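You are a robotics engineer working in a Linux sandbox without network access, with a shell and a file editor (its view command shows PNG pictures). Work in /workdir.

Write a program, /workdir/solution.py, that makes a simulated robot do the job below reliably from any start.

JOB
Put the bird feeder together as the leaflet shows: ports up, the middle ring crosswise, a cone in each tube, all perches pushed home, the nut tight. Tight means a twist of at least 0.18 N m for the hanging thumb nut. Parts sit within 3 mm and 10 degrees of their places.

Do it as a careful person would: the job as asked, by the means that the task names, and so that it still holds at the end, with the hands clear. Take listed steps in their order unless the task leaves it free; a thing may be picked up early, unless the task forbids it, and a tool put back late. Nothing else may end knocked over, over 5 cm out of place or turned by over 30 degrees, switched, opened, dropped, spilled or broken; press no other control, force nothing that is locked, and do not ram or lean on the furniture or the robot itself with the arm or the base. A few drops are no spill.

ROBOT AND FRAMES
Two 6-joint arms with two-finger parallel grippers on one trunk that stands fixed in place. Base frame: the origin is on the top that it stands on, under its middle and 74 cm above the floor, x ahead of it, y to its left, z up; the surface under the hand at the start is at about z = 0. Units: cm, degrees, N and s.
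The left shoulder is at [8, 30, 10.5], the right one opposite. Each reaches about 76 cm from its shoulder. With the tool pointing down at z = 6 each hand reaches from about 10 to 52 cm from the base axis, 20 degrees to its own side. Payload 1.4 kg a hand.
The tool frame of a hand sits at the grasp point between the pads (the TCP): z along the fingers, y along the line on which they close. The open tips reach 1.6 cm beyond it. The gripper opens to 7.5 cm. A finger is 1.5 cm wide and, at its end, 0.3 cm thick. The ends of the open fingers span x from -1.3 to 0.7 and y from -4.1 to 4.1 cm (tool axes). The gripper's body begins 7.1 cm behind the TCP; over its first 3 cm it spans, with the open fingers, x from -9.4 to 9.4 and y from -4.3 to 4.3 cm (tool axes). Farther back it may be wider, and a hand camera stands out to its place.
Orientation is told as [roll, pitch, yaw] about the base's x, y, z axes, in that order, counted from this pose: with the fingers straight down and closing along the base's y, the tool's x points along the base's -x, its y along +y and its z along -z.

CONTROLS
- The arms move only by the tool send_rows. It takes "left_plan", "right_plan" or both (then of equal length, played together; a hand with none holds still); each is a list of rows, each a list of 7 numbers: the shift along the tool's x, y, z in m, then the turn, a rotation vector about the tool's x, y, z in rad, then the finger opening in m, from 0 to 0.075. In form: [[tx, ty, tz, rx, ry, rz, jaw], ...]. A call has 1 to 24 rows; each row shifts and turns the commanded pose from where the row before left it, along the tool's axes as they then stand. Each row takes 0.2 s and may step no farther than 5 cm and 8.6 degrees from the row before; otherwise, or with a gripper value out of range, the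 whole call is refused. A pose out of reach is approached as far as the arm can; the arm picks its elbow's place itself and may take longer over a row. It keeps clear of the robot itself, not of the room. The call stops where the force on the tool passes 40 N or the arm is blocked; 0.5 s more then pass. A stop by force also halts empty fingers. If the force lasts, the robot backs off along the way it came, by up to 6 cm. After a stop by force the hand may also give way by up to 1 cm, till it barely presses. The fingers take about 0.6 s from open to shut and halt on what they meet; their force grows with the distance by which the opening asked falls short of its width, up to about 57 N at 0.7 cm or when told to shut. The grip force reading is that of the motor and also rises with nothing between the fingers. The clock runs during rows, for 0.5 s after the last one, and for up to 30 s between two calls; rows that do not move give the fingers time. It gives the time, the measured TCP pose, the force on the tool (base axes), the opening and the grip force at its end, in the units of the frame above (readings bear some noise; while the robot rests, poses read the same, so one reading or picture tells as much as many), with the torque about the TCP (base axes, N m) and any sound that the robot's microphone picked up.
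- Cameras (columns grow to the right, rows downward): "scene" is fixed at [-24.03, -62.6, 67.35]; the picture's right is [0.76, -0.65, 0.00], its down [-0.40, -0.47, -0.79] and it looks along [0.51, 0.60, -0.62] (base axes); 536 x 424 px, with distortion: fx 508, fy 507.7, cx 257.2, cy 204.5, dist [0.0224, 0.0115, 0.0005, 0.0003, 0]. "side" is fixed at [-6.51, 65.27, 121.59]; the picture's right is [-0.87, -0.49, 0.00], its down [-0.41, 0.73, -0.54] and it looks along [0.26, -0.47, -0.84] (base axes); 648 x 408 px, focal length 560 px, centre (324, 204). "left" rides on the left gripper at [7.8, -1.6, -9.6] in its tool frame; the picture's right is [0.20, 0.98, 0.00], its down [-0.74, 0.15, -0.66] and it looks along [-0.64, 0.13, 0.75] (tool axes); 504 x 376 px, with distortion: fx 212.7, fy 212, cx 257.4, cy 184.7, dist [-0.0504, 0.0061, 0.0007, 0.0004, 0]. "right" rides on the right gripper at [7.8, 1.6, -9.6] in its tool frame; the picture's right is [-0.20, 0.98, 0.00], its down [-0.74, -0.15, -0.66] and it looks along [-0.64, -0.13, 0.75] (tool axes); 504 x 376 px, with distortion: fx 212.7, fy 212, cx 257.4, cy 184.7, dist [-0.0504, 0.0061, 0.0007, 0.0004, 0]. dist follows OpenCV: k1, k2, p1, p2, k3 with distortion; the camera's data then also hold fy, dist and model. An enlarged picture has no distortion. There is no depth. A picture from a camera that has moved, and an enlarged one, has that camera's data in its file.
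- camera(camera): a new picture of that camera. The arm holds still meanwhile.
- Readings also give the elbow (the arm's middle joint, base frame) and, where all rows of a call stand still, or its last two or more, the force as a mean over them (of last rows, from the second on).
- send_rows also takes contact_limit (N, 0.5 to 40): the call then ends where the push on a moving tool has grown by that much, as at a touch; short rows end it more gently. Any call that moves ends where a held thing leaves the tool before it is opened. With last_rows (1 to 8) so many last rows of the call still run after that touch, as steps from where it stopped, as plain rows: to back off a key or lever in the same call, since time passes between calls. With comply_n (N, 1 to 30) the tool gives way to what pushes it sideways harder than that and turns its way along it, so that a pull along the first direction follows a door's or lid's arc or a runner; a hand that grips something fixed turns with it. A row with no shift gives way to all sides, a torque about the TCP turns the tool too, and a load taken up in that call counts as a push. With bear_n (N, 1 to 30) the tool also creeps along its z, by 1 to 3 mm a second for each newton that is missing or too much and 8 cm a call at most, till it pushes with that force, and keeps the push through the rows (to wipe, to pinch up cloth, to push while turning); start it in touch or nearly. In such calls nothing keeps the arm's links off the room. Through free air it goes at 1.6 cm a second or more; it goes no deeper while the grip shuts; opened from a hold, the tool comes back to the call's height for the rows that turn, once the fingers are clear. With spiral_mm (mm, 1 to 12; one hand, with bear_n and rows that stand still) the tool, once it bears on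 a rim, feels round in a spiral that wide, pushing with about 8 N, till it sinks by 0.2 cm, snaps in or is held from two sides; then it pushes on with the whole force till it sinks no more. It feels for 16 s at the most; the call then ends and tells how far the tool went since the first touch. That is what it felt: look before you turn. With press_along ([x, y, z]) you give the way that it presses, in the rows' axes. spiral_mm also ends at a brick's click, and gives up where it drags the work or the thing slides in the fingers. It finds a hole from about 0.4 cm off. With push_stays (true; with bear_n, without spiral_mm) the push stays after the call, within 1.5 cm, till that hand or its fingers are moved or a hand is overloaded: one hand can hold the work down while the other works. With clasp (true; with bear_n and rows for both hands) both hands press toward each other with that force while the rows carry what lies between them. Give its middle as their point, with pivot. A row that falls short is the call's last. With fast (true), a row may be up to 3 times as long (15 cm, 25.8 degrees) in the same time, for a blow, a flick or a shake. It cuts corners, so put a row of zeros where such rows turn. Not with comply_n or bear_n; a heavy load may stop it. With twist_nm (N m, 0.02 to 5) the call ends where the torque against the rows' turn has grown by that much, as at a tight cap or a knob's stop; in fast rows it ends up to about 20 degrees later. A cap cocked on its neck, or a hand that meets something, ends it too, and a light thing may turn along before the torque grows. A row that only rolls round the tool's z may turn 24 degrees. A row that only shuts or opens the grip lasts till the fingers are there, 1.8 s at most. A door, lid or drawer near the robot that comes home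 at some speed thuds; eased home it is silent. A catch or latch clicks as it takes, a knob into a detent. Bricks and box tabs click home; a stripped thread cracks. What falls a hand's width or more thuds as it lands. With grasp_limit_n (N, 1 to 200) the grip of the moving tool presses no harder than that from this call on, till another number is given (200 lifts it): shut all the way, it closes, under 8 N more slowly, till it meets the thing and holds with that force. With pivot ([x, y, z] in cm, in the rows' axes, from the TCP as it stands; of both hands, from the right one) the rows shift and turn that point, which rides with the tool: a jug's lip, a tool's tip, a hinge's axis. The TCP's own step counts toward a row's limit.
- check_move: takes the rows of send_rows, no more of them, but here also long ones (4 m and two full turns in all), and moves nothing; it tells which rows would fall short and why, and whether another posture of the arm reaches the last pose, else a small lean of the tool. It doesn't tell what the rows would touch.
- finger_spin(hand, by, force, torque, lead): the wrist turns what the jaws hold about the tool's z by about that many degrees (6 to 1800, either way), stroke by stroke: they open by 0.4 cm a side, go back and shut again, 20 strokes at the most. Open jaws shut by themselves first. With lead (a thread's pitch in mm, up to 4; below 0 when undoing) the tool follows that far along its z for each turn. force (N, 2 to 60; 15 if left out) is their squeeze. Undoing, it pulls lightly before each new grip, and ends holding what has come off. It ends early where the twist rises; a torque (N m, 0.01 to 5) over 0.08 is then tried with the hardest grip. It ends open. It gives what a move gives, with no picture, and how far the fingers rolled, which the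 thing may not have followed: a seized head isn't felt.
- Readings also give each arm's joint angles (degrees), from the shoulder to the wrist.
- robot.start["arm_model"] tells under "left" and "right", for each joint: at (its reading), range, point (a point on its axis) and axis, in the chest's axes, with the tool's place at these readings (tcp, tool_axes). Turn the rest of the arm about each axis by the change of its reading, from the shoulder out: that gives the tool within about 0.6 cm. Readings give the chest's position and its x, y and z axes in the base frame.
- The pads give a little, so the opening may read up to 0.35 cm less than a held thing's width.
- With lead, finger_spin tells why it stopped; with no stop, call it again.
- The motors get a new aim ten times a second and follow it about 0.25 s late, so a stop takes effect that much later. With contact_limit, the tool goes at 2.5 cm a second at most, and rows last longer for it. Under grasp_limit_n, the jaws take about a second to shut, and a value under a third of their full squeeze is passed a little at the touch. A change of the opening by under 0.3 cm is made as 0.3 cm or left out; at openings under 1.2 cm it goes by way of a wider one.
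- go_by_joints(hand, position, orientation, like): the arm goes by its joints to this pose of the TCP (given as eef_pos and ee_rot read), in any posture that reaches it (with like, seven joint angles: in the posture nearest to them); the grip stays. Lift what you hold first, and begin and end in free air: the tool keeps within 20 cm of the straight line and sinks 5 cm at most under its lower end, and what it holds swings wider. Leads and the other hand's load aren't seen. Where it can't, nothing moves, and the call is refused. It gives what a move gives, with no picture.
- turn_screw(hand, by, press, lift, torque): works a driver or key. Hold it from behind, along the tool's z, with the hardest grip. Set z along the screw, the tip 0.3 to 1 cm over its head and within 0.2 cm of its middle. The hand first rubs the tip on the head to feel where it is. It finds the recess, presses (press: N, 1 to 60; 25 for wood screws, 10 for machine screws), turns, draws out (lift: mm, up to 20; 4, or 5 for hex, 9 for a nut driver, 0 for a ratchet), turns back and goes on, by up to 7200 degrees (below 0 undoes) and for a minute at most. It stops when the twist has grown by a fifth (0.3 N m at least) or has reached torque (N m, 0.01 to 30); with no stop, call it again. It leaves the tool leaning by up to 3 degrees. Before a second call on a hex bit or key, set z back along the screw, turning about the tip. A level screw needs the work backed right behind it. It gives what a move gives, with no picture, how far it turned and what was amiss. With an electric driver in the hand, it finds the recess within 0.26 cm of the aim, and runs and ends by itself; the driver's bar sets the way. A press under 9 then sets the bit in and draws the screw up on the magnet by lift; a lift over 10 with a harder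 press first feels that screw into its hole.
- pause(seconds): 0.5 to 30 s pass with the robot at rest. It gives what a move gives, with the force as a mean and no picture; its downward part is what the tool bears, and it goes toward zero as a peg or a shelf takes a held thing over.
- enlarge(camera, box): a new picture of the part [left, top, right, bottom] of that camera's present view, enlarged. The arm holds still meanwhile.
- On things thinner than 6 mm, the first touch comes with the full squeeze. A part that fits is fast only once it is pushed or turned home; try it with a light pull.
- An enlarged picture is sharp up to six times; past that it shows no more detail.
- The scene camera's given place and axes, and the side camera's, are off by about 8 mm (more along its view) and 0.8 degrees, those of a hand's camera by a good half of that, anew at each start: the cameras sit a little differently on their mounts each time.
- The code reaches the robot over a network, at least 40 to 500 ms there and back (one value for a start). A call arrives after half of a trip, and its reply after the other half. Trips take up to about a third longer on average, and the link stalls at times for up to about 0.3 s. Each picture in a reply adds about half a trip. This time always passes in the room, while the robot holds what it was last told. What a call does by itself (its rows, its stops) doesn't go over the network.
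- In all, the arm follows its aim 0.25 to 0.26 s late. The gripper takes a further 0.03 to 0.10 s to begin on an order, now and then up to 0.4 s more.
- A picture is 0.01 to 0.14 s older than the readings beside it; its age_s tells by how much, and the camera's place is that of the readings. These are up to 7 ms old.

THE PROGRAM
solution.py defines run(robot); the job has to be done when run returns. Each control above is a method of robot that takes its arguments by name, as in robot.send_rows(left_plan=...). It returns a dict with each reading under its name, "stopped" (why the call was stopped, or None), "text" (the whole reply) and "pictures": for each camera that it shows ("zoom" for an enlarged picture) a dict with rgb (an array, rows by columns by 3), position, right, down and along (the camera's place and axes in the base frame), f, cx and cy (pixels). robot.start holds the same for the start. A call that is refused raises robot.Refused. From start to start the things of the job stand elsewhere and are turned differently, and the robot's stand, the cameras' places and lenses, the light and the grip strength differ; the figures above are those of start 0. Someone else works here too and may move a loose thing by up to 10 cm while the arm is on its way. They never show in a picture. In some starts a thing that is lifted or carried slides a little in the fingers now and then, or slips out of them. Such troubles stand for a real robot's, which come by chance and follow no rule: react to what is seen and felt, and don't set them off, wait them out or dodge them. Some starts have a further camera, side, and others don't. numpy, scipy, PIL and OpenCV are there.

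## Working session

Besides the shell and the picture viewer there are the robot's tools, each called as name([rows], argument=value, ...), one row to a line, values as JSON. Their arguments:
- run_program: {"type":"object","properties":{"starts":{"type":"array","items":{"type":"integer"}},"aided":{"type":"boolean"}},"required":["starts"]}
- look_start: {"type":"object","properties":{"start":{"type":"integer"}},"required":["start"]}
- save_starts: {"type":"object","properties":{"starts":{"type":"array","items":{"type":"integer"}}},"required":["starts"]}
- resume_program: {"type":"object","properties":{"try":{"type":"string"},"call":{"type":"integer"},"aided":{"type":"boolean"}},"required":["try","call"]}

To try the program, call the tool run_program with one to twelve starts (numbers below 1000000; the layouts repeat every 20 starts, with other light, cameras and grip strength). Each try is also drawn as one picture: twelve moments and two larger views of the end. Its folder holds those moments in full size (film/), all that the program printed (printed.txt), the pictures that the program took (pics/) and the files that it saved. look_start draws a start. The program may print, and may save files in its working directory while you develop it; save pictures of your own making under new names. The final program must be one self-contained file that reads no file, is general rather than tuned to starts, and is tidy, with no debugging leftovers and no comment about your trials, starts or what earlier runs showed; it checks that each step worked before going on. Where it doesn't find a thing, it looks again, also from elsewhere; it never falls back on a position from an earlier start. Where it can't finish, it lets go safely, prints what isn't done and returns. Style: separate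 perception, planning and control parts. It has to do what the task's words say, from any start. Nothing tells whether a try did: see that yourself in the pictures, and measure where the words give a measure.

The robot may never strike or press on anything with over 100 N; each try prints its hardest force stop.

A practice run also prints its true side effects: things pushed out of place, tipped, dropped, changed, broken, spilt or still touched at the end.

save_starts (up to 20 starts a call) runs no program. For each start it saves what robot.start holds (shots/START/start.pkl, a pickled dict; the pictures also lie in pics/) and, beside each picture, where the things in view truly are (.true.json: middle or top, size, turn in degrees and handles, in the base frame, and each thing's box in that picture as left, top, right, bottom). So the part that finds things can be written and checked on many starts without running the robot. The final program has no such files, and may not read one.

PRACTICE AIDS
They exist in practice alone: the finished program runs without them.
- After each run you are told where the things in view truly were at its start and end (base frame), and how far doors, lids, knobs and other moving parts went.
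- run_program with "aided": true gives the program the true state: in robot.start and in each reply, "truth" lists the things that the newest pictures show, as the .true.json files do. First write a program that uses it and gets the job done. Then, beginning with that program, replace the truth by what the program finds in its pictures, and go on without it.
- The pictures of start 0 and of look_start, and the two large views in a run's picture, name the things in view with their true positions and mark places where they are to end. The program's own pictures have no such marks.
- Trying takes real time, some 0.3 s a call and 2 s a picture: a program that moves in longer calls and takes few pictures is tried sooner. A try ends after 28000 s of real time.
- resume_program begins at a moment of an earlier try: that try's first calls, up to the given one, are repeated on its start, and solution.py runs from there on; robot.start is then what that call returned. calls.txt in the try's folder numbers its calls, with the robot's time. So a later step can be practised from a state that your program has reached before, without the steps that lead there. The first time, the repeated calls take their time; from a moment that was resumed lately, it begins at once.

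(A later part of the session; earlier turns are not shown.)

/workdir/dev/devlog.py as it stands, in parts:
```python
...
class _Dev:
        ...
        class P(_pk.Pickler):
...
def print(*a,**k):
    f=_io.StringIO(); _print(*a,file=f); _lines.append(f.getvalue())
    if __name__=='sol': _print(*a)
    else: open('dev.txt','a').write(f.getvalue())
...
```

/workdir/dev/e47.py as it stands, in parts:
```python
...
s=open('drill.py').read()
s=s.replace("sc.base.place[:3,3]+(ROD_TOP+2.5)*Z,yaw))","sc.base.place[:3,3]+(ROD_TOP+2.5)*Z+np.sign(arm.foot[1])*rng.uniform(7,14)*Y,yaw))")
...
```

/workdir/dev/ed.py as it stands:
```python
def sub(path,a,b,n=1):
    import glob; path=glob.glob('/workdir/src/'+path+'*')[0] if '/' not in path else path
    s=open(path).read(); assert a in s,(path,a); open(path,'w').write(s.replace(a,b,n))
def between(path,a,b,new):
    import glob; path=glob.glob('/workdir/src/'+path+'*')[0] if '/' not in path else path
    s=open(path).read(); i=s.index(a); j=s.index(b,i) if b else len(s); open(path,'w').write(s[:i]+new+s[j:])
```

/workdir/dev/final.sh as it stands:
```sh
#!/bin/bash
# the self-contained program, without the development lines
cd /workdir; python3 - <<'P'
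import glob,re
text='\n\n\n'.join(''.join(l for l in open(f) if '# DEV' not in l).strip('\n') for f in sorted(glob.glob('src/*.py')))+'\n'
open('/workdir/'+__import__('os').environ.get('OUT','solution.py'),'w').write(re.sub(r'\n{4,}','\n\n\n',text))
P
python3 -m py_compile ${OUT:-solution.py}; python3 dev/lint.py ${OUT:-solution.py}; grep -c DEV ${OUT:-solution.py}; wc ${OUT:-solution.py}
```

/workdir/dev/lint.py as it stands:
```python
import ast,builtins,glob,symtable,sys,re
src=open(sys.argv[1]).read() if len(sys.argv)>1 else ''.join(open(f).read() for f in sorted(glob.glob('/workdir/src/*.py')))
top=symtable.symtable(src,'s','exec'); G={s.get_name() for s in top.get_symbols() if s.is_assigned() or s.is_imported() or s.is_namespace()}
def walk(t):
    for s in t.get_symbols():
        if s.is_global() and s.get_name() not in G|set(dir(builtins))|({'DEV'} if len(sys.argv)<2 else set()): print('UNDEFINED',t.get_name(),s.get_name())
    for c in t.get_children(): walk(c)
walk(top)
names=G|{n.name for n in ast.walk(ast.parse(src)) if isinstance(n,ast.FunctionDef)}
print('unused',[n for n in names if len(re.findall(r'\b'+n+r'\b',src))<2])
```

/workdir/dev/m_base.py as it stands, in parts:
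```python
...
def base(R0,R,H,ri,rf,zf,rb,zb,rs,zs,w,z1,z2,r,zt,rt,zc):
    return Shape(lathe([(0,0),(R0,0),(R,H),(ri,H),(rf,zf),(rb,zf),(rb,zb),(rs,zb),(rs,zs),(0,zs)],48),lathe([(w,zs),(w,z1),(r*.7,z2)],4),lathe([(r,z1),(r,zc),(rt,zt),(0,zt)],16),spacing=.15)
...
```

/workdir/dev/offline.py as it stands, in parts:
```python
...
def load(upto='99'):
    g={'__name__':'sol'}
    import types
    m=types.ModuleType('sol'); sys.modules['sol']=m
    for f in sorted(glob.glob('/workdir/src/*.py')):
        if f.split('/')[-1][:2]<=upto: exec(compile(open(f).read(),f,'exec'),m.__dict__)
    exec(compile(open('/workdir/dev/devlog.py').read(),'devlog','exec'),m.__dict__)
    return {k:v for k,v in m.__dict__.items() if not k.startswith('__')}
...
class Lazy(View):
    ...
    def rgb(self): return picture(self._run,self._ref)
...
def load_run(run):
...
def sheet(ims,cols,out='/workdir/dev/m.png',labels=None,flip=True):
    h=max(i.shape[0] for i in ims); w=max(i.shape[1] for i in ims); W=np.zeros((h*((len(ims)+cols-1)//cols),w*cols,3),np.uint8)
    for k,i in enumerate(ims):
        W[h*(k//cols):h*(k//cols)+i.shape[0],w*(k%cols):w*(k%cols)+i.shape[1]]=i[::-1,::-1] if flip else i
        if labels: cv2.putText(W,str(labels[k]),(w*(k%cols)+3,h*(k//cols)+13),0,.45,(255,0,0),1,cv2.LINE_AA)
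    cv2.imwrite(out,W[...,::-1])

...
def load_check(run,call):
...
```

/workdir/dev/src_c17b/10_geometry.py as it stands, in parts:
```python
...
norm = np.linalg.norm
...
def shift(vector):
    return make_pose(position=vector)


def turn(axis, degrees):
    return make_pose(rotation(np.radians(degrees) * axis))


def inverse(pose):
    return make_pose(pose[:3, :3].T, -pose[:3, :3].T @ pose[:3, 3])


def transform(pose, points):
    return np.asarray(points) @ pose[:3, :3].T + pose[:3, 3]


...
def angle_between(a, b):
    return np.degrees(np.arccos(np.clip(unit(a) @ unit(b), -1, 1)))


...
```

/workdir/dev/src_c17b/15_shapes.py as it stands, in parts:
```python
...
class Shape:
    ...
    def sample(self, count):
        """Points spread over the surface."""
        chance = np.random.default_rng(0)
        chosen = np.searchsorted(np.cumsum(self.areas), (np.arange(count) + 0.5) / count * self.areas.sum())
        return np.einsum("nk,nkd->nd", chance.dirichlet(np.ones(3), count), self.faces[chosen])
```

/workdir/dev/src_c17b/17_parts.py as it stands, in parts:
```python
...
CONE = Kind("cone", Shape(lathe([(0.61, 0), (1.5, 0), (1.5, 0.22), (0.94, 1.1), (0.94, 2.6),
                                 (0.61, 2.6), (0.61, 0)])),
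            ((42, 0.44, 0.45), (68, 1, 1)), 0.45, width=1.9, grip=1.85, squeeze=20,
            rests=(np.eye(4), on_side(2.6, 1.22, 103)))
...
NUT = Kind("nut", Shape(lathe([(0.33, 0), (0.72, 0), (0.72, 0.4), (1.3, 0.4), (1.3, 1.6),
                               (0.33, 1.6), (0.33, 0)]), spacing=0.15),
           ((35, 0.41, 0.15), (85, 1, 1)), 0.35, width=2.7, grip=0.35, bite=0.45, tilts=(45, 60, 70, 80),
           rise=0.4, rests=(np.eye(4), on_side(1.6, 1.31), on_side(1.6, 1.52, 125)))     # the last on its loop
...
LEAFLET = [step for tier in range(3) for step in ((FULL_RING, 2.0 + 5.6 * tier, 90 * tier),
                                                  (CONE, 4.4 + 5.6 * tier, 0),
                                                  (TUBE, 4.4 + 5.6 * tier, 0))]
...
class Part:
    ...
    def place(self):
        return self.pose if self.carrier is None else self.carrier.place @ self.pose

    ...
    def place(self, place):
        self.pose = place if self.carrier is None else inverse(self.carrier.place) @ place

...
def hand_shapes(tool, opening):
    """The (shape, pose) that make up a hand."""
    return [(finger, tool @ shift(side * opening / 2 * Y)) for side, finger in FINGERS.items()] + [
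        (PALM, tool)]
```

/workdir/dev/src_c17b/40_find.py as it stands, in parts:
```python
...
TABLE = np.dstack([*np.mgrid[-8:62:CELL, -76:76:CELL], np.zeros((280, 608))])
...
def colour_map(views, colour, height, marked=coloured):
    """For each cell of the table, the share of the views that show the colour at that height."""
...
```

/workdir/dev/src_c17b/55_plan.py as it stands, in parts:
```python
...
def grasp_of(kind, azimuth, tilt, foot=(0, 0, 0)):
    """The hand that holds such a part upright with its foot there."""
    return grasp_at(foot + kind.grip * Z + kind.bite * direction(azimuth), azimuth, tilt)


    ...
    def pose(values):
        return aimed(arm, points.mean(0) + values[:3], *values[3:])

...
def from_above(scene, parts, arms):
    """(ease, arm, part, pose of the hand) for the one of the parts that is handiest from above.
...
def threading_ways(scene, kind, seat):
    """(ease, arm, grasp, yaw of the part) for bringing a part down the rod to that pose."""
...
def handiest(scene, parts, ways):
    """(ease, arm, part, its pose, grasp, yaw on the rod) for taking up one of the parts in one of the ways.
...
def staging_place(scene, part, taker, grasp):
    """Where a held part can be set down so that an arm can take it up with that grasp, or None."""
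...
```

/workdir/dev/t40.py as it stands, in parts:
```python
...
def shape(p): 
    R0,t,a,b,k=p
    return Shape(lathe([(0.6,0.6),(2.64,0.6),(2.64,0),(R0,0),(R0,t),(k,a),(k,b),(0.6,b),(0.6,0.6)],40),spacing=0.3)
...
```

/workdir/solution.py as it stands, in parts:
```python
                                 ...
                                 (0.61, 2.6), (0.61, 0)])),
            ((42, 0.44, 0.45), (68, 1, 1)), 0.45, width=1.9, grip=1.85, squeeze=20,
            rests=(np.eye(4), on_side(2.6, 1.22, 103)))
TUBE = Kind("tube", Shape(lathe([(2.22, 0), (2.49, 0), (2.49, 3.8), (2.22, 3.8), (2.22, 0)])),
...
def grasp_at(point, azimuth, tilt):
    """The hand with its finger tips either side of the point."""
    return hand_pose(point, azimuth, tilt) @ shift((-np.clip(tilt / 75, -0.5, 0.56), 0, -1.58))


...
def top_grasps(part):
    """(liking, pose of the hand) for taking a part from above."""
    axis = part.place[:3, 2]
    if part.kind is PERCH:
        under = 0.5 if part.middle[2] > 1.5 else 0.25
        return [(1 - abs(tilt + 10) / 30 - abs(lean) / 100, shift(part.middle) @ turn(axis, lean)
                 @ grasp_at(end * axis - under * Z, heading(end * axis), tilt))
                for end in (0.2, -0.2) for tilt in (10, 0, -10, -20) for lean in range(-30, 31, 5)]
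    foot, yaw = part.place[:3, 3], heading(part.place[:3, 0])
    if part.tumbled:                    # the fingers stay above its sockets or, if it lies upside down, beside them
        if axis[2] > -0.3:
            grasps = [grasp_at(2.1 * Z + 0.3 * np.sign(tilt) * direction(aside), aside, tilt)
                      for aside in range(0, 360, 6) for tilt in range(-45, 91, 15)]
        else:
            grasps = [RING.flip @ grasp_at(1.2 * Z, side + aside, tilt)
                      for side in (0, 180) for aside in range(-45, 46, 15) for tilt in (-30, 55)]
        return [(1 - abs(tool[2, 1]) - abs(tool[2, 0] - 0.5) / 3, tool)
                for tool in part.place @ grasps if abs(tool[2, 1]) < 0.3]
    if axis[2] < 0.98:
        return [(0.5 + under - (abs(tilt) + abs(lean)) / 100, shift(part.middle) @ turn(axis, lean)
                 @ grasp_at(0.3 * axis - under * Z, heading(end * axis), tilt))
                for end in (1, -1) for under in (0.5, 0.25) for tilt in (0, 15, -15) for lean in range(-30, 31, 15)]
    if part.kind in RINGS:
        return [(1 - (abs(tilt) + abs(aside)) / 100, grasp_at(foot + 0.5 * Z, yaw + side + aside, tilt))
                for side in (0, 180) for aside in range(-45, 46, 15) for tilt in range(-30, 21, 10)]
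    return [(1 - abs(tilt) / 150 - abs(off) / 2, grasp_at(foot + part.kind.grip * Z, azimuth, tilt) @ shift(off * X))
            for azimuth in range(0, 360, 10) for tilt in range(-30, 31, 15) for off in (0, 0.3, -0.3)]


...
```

View /workdir/runs/048_start516/film.png

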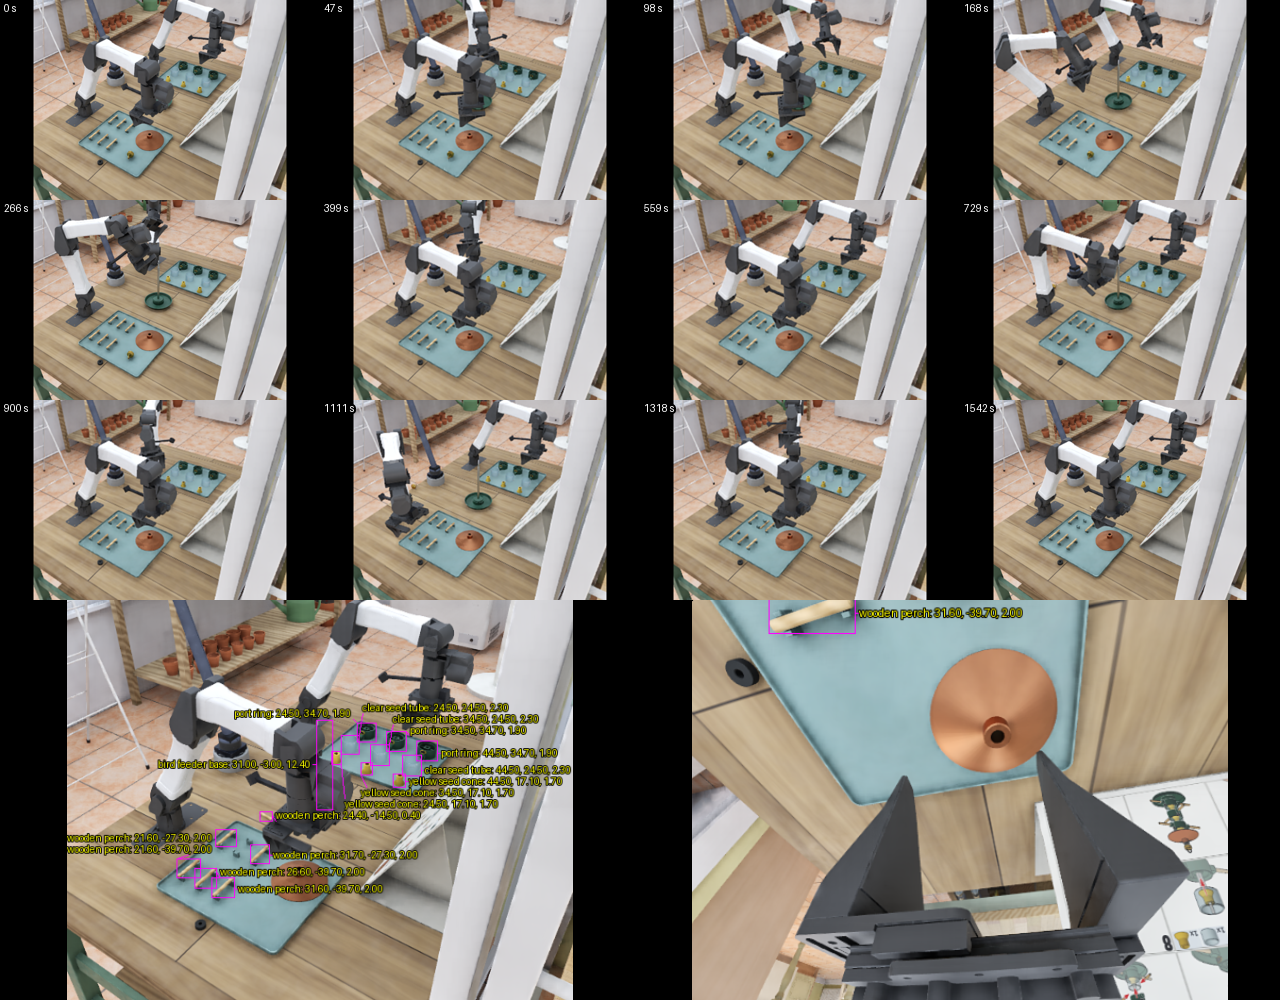

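```bash
cd /workdir; ls runs/048_start516/film | head -20; cd dev; cat > t165.py <<'E'
from offline import *
import sol
job=load_check('048_start11',380); sc=job.scene
cone=[p for p in sc.parts if p.kind is CONE and abs(p.place[2,2])<.9][0]; print(cone.middle,cone.place[:3,2],cone.carrier)
for tilts in((57.5,70),(57.5,75),(57.5,80)):
    CONE.tilts=tilts
    for k,h,a in LEAFLET[1:9:3]:
        ways=threading_ways(sc,CONE,sc.base.place@shift(h*Z)); t=time.time()
        e=handiest(sc,[cone],ways); up=handiest(sc,[p for p in sc.parts if p.kind is CONE and p is not cone],ways)
        print(tilts,h,len(ways),'lying',round(e[0],2),'upright',round(up[0],2),round(angle_between(up[4][:3,2],-Z)),round(time.time()-t,1))
    tool=grasp_of(CONE,0,tilts[1],4.4*Z); P=np.concatenate([transform(p,s.sample(4000)) for s,p in hand_shapes(tool,1.9)]); r=norm(P[:,:2],axis=1)
    print('  lowest hand point by radius',[(a,b,P[(r>a)&(r<b),2].min().round(2)) for a,b in((2.2,2.9),(2.9,4.4),(4.4,9.4),(9.4,14))])
    tool=grasp_of(CONE,0,tilts[0],4.4*Z); P=np.concatenate([transform(p,s.sample(4000)) for s,p in hand_shapes(tool,1.9)]); r=norm(P[:,:2],axis=1)
    print('  usual',[(a,b,P[(r>a)&(r<b),2].min().round(2)) for a,b in((2.2,2.9),(2.9,4.4),(4.4,9.4))])
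E
python3 t165.py 2>&1 | grep -v "   handiest"; cat ../src/15_shapes.py | sed -n 1,5p >/dev/null; sed -n '/^FINGER/,$p' ../src/17_parts.py | cut -c1-150
```

```text
00_0s.png
01_47s.png
02_98s.png
03_168s.png
04_266s.png
05_399s.png
06_559s.png
07_729s.png
08_900s.png
09_1111s.png
10_1318s.png
11_1542s.png
[37.62  4.79  1.17] [ 0.96  0.13 -0.23] None
(57.5, 70) 4.4 74 lying 0.0 upright 0.97 58 0.9
(57.5, 70) 10.0 75 lying 0.0 upright 0.96 58 0.9
(57.5, 70) 15.6 75 lying 0.0 upright 0.97 58 0.9
  lowest hand point by radius [(2.2, 2.9, np.float64(6.83)), (2.9, 4.4, np.float64(7.13)), (4.4, 9.4, np.float64(7.61)), (9.4, 14, np.float64(9.21))]
  usual [(2.2, 2.9, np.float64(7.29)), (2.9, 4.4, np.float64(7.75)), (4.4, 9.4, np.float64(8.6))]
(57.5, 75) 4.4 72 lying 0.0 upright 0.96 58 0.8
(57.5, 75) 10.0 76 lying 0.0 upright 0.96 58 0.8
(57.5, 75) 15.6 76 lying 0.0 upright 0.96 58 0.8
  lowest hand point by radius [(2.2, 2.9, np.float64(6.68)), (2.9, 4.4, np.float64(6.88)), (4.4, 9.4, np.float64(7.25)), (9.4, 14, np.float64(8.38))]
  usual [(2.2, 2.9, np.float64(7.29)), (2.9, 4.4, np.float64(7.75)), (4.4, 9.4, np.float64(8.6))]
(57.5, 80) 4.4 36 lying 0.0 upright 0.97 58 0.7
(57.5, 80) 10.0 77 lying 0.0 upright 0.95 58 0.8
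(57.5, 80) 15.6 77 lying 0.0 upright 0.95 58 0.8
  lowest hand point by radius [(2.2, 2.9, np.float64(6.54)), (2.9, 4.4, np.float64(6.66)), (4.4, 9.4, np.float64(6.89)), (9.4, 14, np.float64(7.63))]
  usual [(2.2, 2.9, np.float64(7.29)), (2.9, 4.4, np.float64(7.75)), (4.4, 9.4, np.float64(8.6))]
FINGER = blocks([(-9.5, 0.6, 0.53, 2.39, -6.15), (-9.5, 0.6, 0.45, 2.39, -5.0),
                 (-5.25, 0.6, 0.33, 1.66, -3.15), (-3.15, 0.58, 0.18, 0.8, -1.0),
                 (-0.68, 0.56, 0.0, 0.34, 1.58)])
FINGERS = {1: Shape(FINGER, spacing=0.15), -1: Shape(FINGER[:, ::-1] * [1, -1, 1], spacing=0.15)}
FINGER_TIPS = 1.3 * Z
FINGER_GREY = 64
PALM_EDGE = np.array([-9.4, 0, -6.2])
PALM = Shape(blocks([(-4.4, -4.4, 0, 0, -20), (-7.3, -1.5, -2.9, 2.9, -20), (-9.4, 0.7, -4.3, 4.3, -9),
                     (-9.4, 0.7, -4.3, 4.3, -6.2), (-4.4, -4.4, 0, 0, -6.2)]))


def hand_shapes(tool, opening):
    """The (shape, pose) that make up a hand."""
    return [(finger, tool @ shift(side * opening / 2 * Y)) for side, finger in FINGERS.items()] + [
        (PALM, tool)]
```

```bash
cd /workdir/dev; cat > t166.py <<'E'
from offline import *
L=load_run('/workdir/runs/048_start516'); V=[v for v in L['views'] if 177<v.call<330 and v.h!='fixed' and v.focal[0]<230]
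share=colour_map(V,NUT.colour,1.3); s=cv2.GaussianBlur(share,(0,0),2)
for _ in range(4):
    p=TABLE.reshape(-1,3)[s.argmax()]; print(p,s.max().round(2)); s[norm(TABLE-p,axis=2)<4]=0
F=[v for v in L['views'] if v.call>177 and v.h=='fixed' and v.rgb.shape[0]==424]; print(len(V),len(F),[v.call for v in V])
import os; fs=sorted(glob.glob('/workdir/runs/048_start516/film/*')); im=cv2.imread(fs[9])[...,::-1]
sheet([cv2.resize(im,None,fx=1.6,fy=1.6)],1,flip=False)
E
python3 t166.py
```

```text
[23.5  17.25  0.  ] 0.92
[43.25 17.    0.  ] 0.91
[33.5  17.25  0.  ] 0.9
[ -7.5  -11.75   0.  ] 0.76
46 0 [192, 195, 198, 201, 204, 209, 210, 213, 214, 217, 218, 222, 226, 228, 231, 232, 234, 236, 239, 243, 247, 250, 253, 257, 262, 269, 270, 272, 275, 276, 278, 280, 283, 288, 291, 294, 299, 302, 305, 307, 313, 318, 322, 323, 326, 329]
```

View /workdir/dev/m.png

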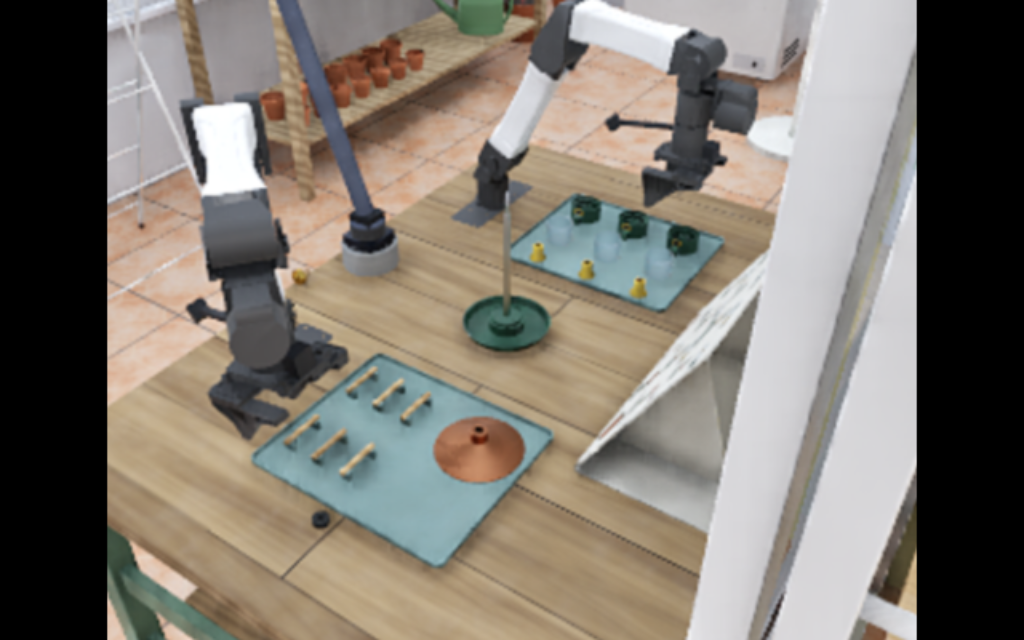

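```bash
cd /workdir/dev; cat > t165.py <<'E'
from offline import *
import sol
job=load_check('048_start11',380); sc=job.scene
cone=[p for p in sc.parts if p.kind is CONE and abs(p.place[2,2])<.9][0]; P0=cone.pose.copy()
k,h,a=LEAFLET[7]
for tilts in((57.5,75),(57.5,80),(57.5,85)):
    CONE.tilts=tilts; cone.pose=P0; cone.carrier=None
    ways=threading_ways(sc,CONE,sc.base.place@shift(h*Z)); R=[]
    for yaw in range(0,360,30):
        cone.pose=shift(transform(P0,CONE.middle))@turn(Z,yaw)@shift(-transform(P0,CONE.middle))@P0; R.append(round(handiest(sc,[cone],ways)[0],2))
    cone.pose=P0; print(tilts,np.array(R))
    e,arm,part,tool=from_above(sc,[cone],job.arms); part.origin=part.place; part.pose=inverse(tool)@part.place; part.carrier=arm; t=time.time()
    print([(round(angle_between(gr[:3,2],-Z)),None if (p:=staging_place(sc,part,ar,gr)) is None else p[:3,3].round(0)) for _,ar,gr,_ in ways[::8]],round(time.time()-t))
E
python3 t165.py 2>&1 | grep -vE "   handiest|climb" | cut -c1-600
```

```text
(57.5, 75) [0.   0.18 0.31 0.   0.   0.45 0.   0.   0.   0.15 0.57 0.  ]
[(75, array([21.,  6.,  2.])), (58, None), (58, None), (75, array([14., 12.,  2.])), (58, None), (58, None), (75, array([ 20., -23.,   2.])), (75, None), (75, None), (75, array([14., 14.,  2.]))] 22
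(57.5, 80) [0.   0.28 0.56 0.   0.08 0.58 0.   0.   0.   0.21 0.41 0.  ]
[(58, None), (80, array([12., 12.,  2.])), (58, None), (80, array([23., 39.,  2.])), (58, None), (58, None), (80, array([25.,  6.,  2.])), (58, None), (80, array([ 21., -19.,   2.])), (80, None)] 27
(57.5, 85) [0.   0.44 0.66 0.   0.33 0.67 0.   0.   0.   0.09 0.18 0.  ]
[(58, None), (58, None), (85, array([21.,  6.,  2.])), (85, array([19.,  6.,  2.])), (58, None), (58, None), (58, None), (85, array([ 24., -19.,   2.])), (58, None), (85, array([22.,  6.,  2.]))] 30
```

```bash
cd /workdir; grep -B4 "fingers missed the cone" runs/048_start11/dev.txt | cut -c1-150; grep -h "held cone" runs/048_start11/dev.txt | awk '{print $NF}' | tr '\n' ' '; echo; grep -h "held cone" runs/043_start18[0-5]/dev.txt | awk '{print $NF}' | sort | uniq -c | tr '\n' ' '; echo;  grep -B8 "no part that" runs/048_start557/dev.txt runs/048_start520/dev.txt -h | grep -v "lying" | cut -c1-200 | head -30; grep -B6 "!! 385" runs/048_start512/dev.txt | cut -c1-200;  grep -B6 "!! 338" runs/048_start18/dev.txt | cut -c1-200
```

```text
   handiest right 0.0 42
   fetch left 0.95
   lying cone [ 0.22 -0.21  0.3  -0.07  0.1   0.45] 0.70/0.76
   width 2.51
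!! 541 the fingers missed the cone
--
   handiest right 0.0 36
   fetch left 0.93
   lying cone [ 0.19 -0.65 -0.11 -0.01  0.02 -1.73] 0.74/0.81
   width 2.82
!! 591 the fingers missed the cone
1.79 1.78 1.78 1.78 1.78 1.78 1.78 1.78 1.78 1.78 1.78 1.78 1.78 1.78 1.78 1.78 1.78 
      2 1.75       6 1.76       1 1.77      10 1.78       6 1.79       4 1.8       1 1.81 
   perch? 0.02 0.81
  seek nut 0.51/0.75(25.0 -15.2 1.41; 0.01)
   lost []
   climb lookout [0.7  0.67 0.7  0.61] [  8.  -7.   9. -67.   5. -19.  21.  24.]
   climb lookout [0.47 0.46 0.47 0.47] [  2.  -6.   9.   6.  19.  -6. -37.  22.]
   resting [(-50, 90, 0.69, 0.44), (130, 90, 0.5, 0.12), (-50, 91, 0.69, 0.47), (-50, 91, 0.69, 0.48)]
   ways 149 1.0 right 42
   handiest right 0.0 42
!! 740 no part that is needed next can be grasped
--
   ring [39.97 36.48  1.91] [0. 0. 1.] [-1.  0.  0.] 0.43
   ring [39.95 36.46  1.97] [-0.   -0.01 -1.  ] [-0.08  1.   -0.01] 0.48
   ring [39.96 36.46  1.96] [ 0.   -0.01 -1.  ] [-0.02  1.   -0.01] 0.48
   ring [39.92 36.48  2.  ] [-0.01  0.   -1.  ] [ 1.   -0.03 -0.01] 0.46
   perch? 0.08 0.0
   perch? 0.01 0.26
   ways 54 1.0 right 48
   handiest right 0.0 48
!! 337 no part that is needed next can be grasped
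--
   perch? 0.07 0.0
   perch? 0.01 0.19
  seek perch 
  seek perch 0.68/0.35(32.8 -4.6 1.11; 0.02) 0.40/0.65(34.6 13.0 1.51; -0.05) 0.50/0.31(38.9 -17.5 0.54; 0.01)
   lost []
!! 691 no part that is needed next can be grasped
--
   perch? 0.07 0.0
   perch? 0.02 0.19
  seek perch 
   climb lookout [0.69 0.7  0.65 0.67] [  6.  -7.   1. -69.   0. -10.  10.  25.]
   climb lookout [0.52 0.48 0.5  0.51] [  5.   4.   6.  18.  27.  -3. -32.  26.]
   resting [(-84, 90, 0.72, 0.62), (96, 90, 0.5, 0.11), (-84, 90, 0.73, 0.64), (-84, 90, 0.73, 0.63)]
   ways 146 0.99 right 42
   handiest right 0.51 42
   lying nut [0.67 1.16 0.36 0.06 0.01 5.19] 0.33/0.00
!! 385 the nut isn't where it was
   climb lookout [0.7  0.69 0.68 0.66] [  7.  -3.  -2. -19.   0. -23.  35.  25.]
   climb lookout [0.46 0.46 0.46 0.46] [  5.   4.   6. -53.  23. -14. -23.  20.]
   resting [(-75, 90, 0.73, 0.58), (105, 90, 0.63, 0.08), (-75, 89, 0.74, 0.56), (-75, 89, 0.75, 0.57)]
   ways 152 1.0 right 54
   handiest right 0.92 36
   lying nut [ 1.36 -1.46 -0.21 -0.   -0.    0.34] 0.01/0.00
!! 338 the nut isn't where it was 
```

```bash
cd /workdir/dev; cat > e49.py <<'E'
from ed import *
sub('17','''width=1.9, grip=1.85, squeeze=20,
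''','''width=1.9, grip=1.85, squeeze=20, tilts=(57.5, 80),
''')
sub('55','''    if axis[2] < 0.98:
        return [(0.5 + under''','''    if axis[2] < 0.98:
        along = max(0.3, part.kind.grip - part.kind.height / 2)
        return [(0.5 + under''')
sub('55','grasp_at(0.3 * axis - under * Z','grasp_at(along * axis - under * Z')
E
PYTHONPATH=.:$PYTHONPATH python3 e49.py; cd ..; dev/final.sh; awk 'length>120{print FILENAME": "FNR}' solution.py; grep -nE "print\(|open\(|pickle|truth|import " solution.py; echo; grep -nE "#" solution.py | grep -v "=====" | sed 's/.*#/#/' | tr '\n' '|' | cut -c1-4500; echo; grep -niE "\b(run|runs|trial|start [0-9]|earlier|debug|todo)\b" solution.py | cut -c1-140
```

```text
unused []
0
  2992  18314 150373 solution.py
2:import copy
3:import itertools
4:from collections import Counter
5:from contextlib import contextmanager, suppress
6:from dataclasses import dataclass, field, replace
7:from functools import cached_property
9:import cv2
10:import numpy as np
11:from scipy.spatial import cKDTree
12:from scipy.spatial.distance import cdist
13:from scipy.spatial.transform import Rotation
1443:    """How far two arms are apart, in truth and by the readings that the robot itself goes by."""
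2671:        print(f"Not done: a perch stands {10 * (SOCKET_DEPTH - depth):.0f} mm short of home.")
2965:                print(f"Setback: {setback}.")
2988:        print("The feeder is put together and its nut is tight.")
2990:        print(f"Stopped, as {trouble}. Not done: {', '.join(step[0] for step in steps)}.")

# Geometry and kinematics|# the six real joints among the seven readings|# radians for each N cm|# a nearly straight elbow counts as a limit too|# what the motors' readings are off by, joint by joint|# and by what shift of the tool on top of that|# Shapes|# The parts of the kit and the hand|# a perch that is seen this deep is home|# one that is this far out is quite free of the fit|# N|# where the thread takes the nut, and where it ends up|# how deep a tube sits in a ring|# between the middles of its rims|# least and most (hue, saturation, value)|# the share of its edges that has to show for it to be there|# where the fingers take it|# height of the finger tips over its foot|# how far they reach past its axis|# N|# of the hand that brings it down the rod|# height over its foot at which its hole begins|# N with which it is set on its seat|# how high over its seat it may stand when it is let go|# turned by so many degrees about its axis, it looks the same|# the ways in which it may lie on a level, the usual one first|# with no perch, with one, with both|# what shows of a tube in its ring|# the last on its loop|# All loose parts, the plainest to see first.|# The leaflet: what goes on the rod, the height of its foot there, and how it is turned.|# in the room, or in the hand that carries it|# where it was last picked up,|# and where the hand was then|# the parts on the rod, with their seats in the base's frame|# one more, that has been left there and not been looked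 at yet|# how high the top tube stands over its seat, with all that is on it|# the poses of the pairs of forks in which perches lie or lay|# the corners of each, anticlockwise|# points on its board, once that is found|# points on all that stands about and is no part|# how near to the robot parts are sought|# places where a part was thought to lie but wasn't to be had|# Perception: pictures and the calibration of the arms|# the arm that carries the camera, and its joint readings|# (shape, pose) of the fingers when it was taken|# undoes the camera's colour cast|# not riding with the camera|# Perception: fitting shapes to the edges in pictures|# the share of its edges that the pictures show|# Perception: finding the things|# on the wood, a clear tube looks much like a tray|# the nut may lie on its side from the start|# a close look at the nut will follow|# Planning: free space and paths|# about how far a joint moves the hand, per radian|# added to the balls that stand for the robot itself|# with the wrist over its foot, the arm is at a dead point|# Planning: where to look from, how to grasp, where to work|# the camera has a free view through this point of the tool|# with a part lower than this, the hand's body is beside the rod|# the fingers stay above its sockets or, if it lies upside down, beside them|# Control: the arms|# cm of way that a radian counts for|# the commanded pose, as the motors tell poses|# how far the command runs ahead, against friction|# the force that it exerts, and where on the tool|# the colours in which its camera has shown the fingers|# Control: looking round and handling things|# those of them that are aligned with the hands' reckoning|# the lost parts that have been searched for in vain|# its fork is caught too|# The job|# the latter two where views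 show too little to reckon with|# N m, well over what the nut needs|# cm for each N by which two arms bend beyond their readings|# whether a part has come near the rod since the last was seated|# how the two arms' reckonings differed when they last looked together|# how high the base seems to stand to the hand that watches the rod|# from there it comes off freely|# it has fallen onto the rod|# it has turned along|

881:    """For rows of pixels, each row with one normal: how strong an edge runs across it."""
1291:    """Three axes, of which the first runs along the line of sight to the point."""
1825:    runs = [list(run) for is_free, run in itertools.groupby(range(150, -151, -3), free) if is_free]
1826:    return max(runs, key=len, default=[0])
1989:        self.lead = np.zeros(6)         # how far the command runs ahead, against friction
2758:        trial = NUT_START + 0.3 if part.kind is NUT else entry - 0.8    # from there it comes off freely
2764:                arm.line(holding(part, foot + trial * Z, yaw), 2)
2979:def run(robot):
```

```bash
cd /workdir/dev; cat > t167.py <<'E'
"upright cones are still taken and staged with the usual grasp"
from offline import *
import sol
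sol.print=lambda *a,**k:None
for run in('043_start179','043_start185','043_start188','041_start173'):
    L=pickle.load(open('/workdir/runs/'+run+'/log.pkl','rb')); calls={v[0]:c for c,v in L['checks'].items()}
    for step,idx in(('step3',1),('step6',4),('step9',7)):
        job=load_check(run,calls[step]); sc=job.scene; k,h,a=LEAFLET[idx]; cones=[p for p in sc.parts if p.kind is CONE]
        ways=threading_ways(sc,CONE,sc.base.place@shift(h*Z)); e=handiest(sc,cones,ways)
        steep=[w for w in ways if angle_between(w[2][:3,2],-Z)>70]
        print(run,step,len(cones),len(ways),'ease %.2f tilt %d'%(e[0],angle_between(e[4][:3,2],-Z)),'steep ease',handiest(sc,cones,steep)[0] if steep else None,[round(angle_between(w[2][:3,2],-Z)) for w in ways[::8]])
E
python3 t167.py; sed -n '/^def run/,$p' ../solution.py
```

```text
043_start179 step3 3 37 ease 0.94 tilt 57 steep ease None [58, 58, 58, 58, 58]
043_start179 step6 2 75 ease 0.85 tilt 57 steep ease 0.0 [80, 58, 80, 58, 58, 58, 80, 80, 80, 58]
043_start179 step9 1 75 ease 0.55 tilt 57 steep ease 0.0 [80, 80, 58, 58, 80, 58, 58, 58, 80, 58]
043_start185 step3 3 37 ease 0.88 tilt 57 steep ease None [58, 58, 58, 58, 58]
043_start185 step6 2 77 ease 0.84 tilt 57 steep ease 0.0 [58, 58, 58, 80, 58, 58, 80, 80, 80, 80]
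043_start185 step9 1 77 ease 0.79 tilt 57 steep ease 0.0 [58, 80, 80, 58, 58, 80, 80, 80, 58, 58]
043_start188 step3 3 37 ease 1.00 tilt 57 steep ease None [58, 58, 58, 58, 58]
043_start188 step6 2 76 ease 0.91 tilt 57 steep ease 0.0 [80, 80, 58, 80, 58, 80, 58, 58, 80, 80]
043_start188 step9 1 76 ease 0.61 tilt 57 steep ease 0.0 [58, 58, 80, 58, 80, 80, 58, 80, 80, 80]
041_start173 step3 3 15 ease 0.92 tilt 57 steep ease None [58, 58]
041_start173 step6 2 48 ease 0.92 tilt 57 steep ease 0.0 [58, 58, 58, 80, 80, 58]
041_start173 step9 1 48 ease 0.86 tilt 57 steep ease 0.0 [80, 80, 80, 58, 80, 58]
def run(robot):
    job = Assembly(robot)
    steps = [("finding the parts", job.survey), ("finding the rod", job.square_up),
             *((f"mounting a {step[0].name}", job.mount, *step) for step in LEAFLET),
             ("tightening the nut", job.tighten)]
    try:
        while steps:
            job.persist(*steps[0][1:])
            del steps[0]
        print("The feeder is put together and its nut is tight.")
    except Trouble as trouble:
        print(f"Stopped, as {trouble}. Not done: {', '.join(step[0] for step in steps)}.")
    if job.scene:
        job.withdraw()
```

```bash
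cd /workdir; cp -r src dev/src_c18; cp solution.py dev/final_c18.py; md5sum solution.py
```

```text
83ae12aed46dbbea9bb833d2a203d27c  solution.py
```

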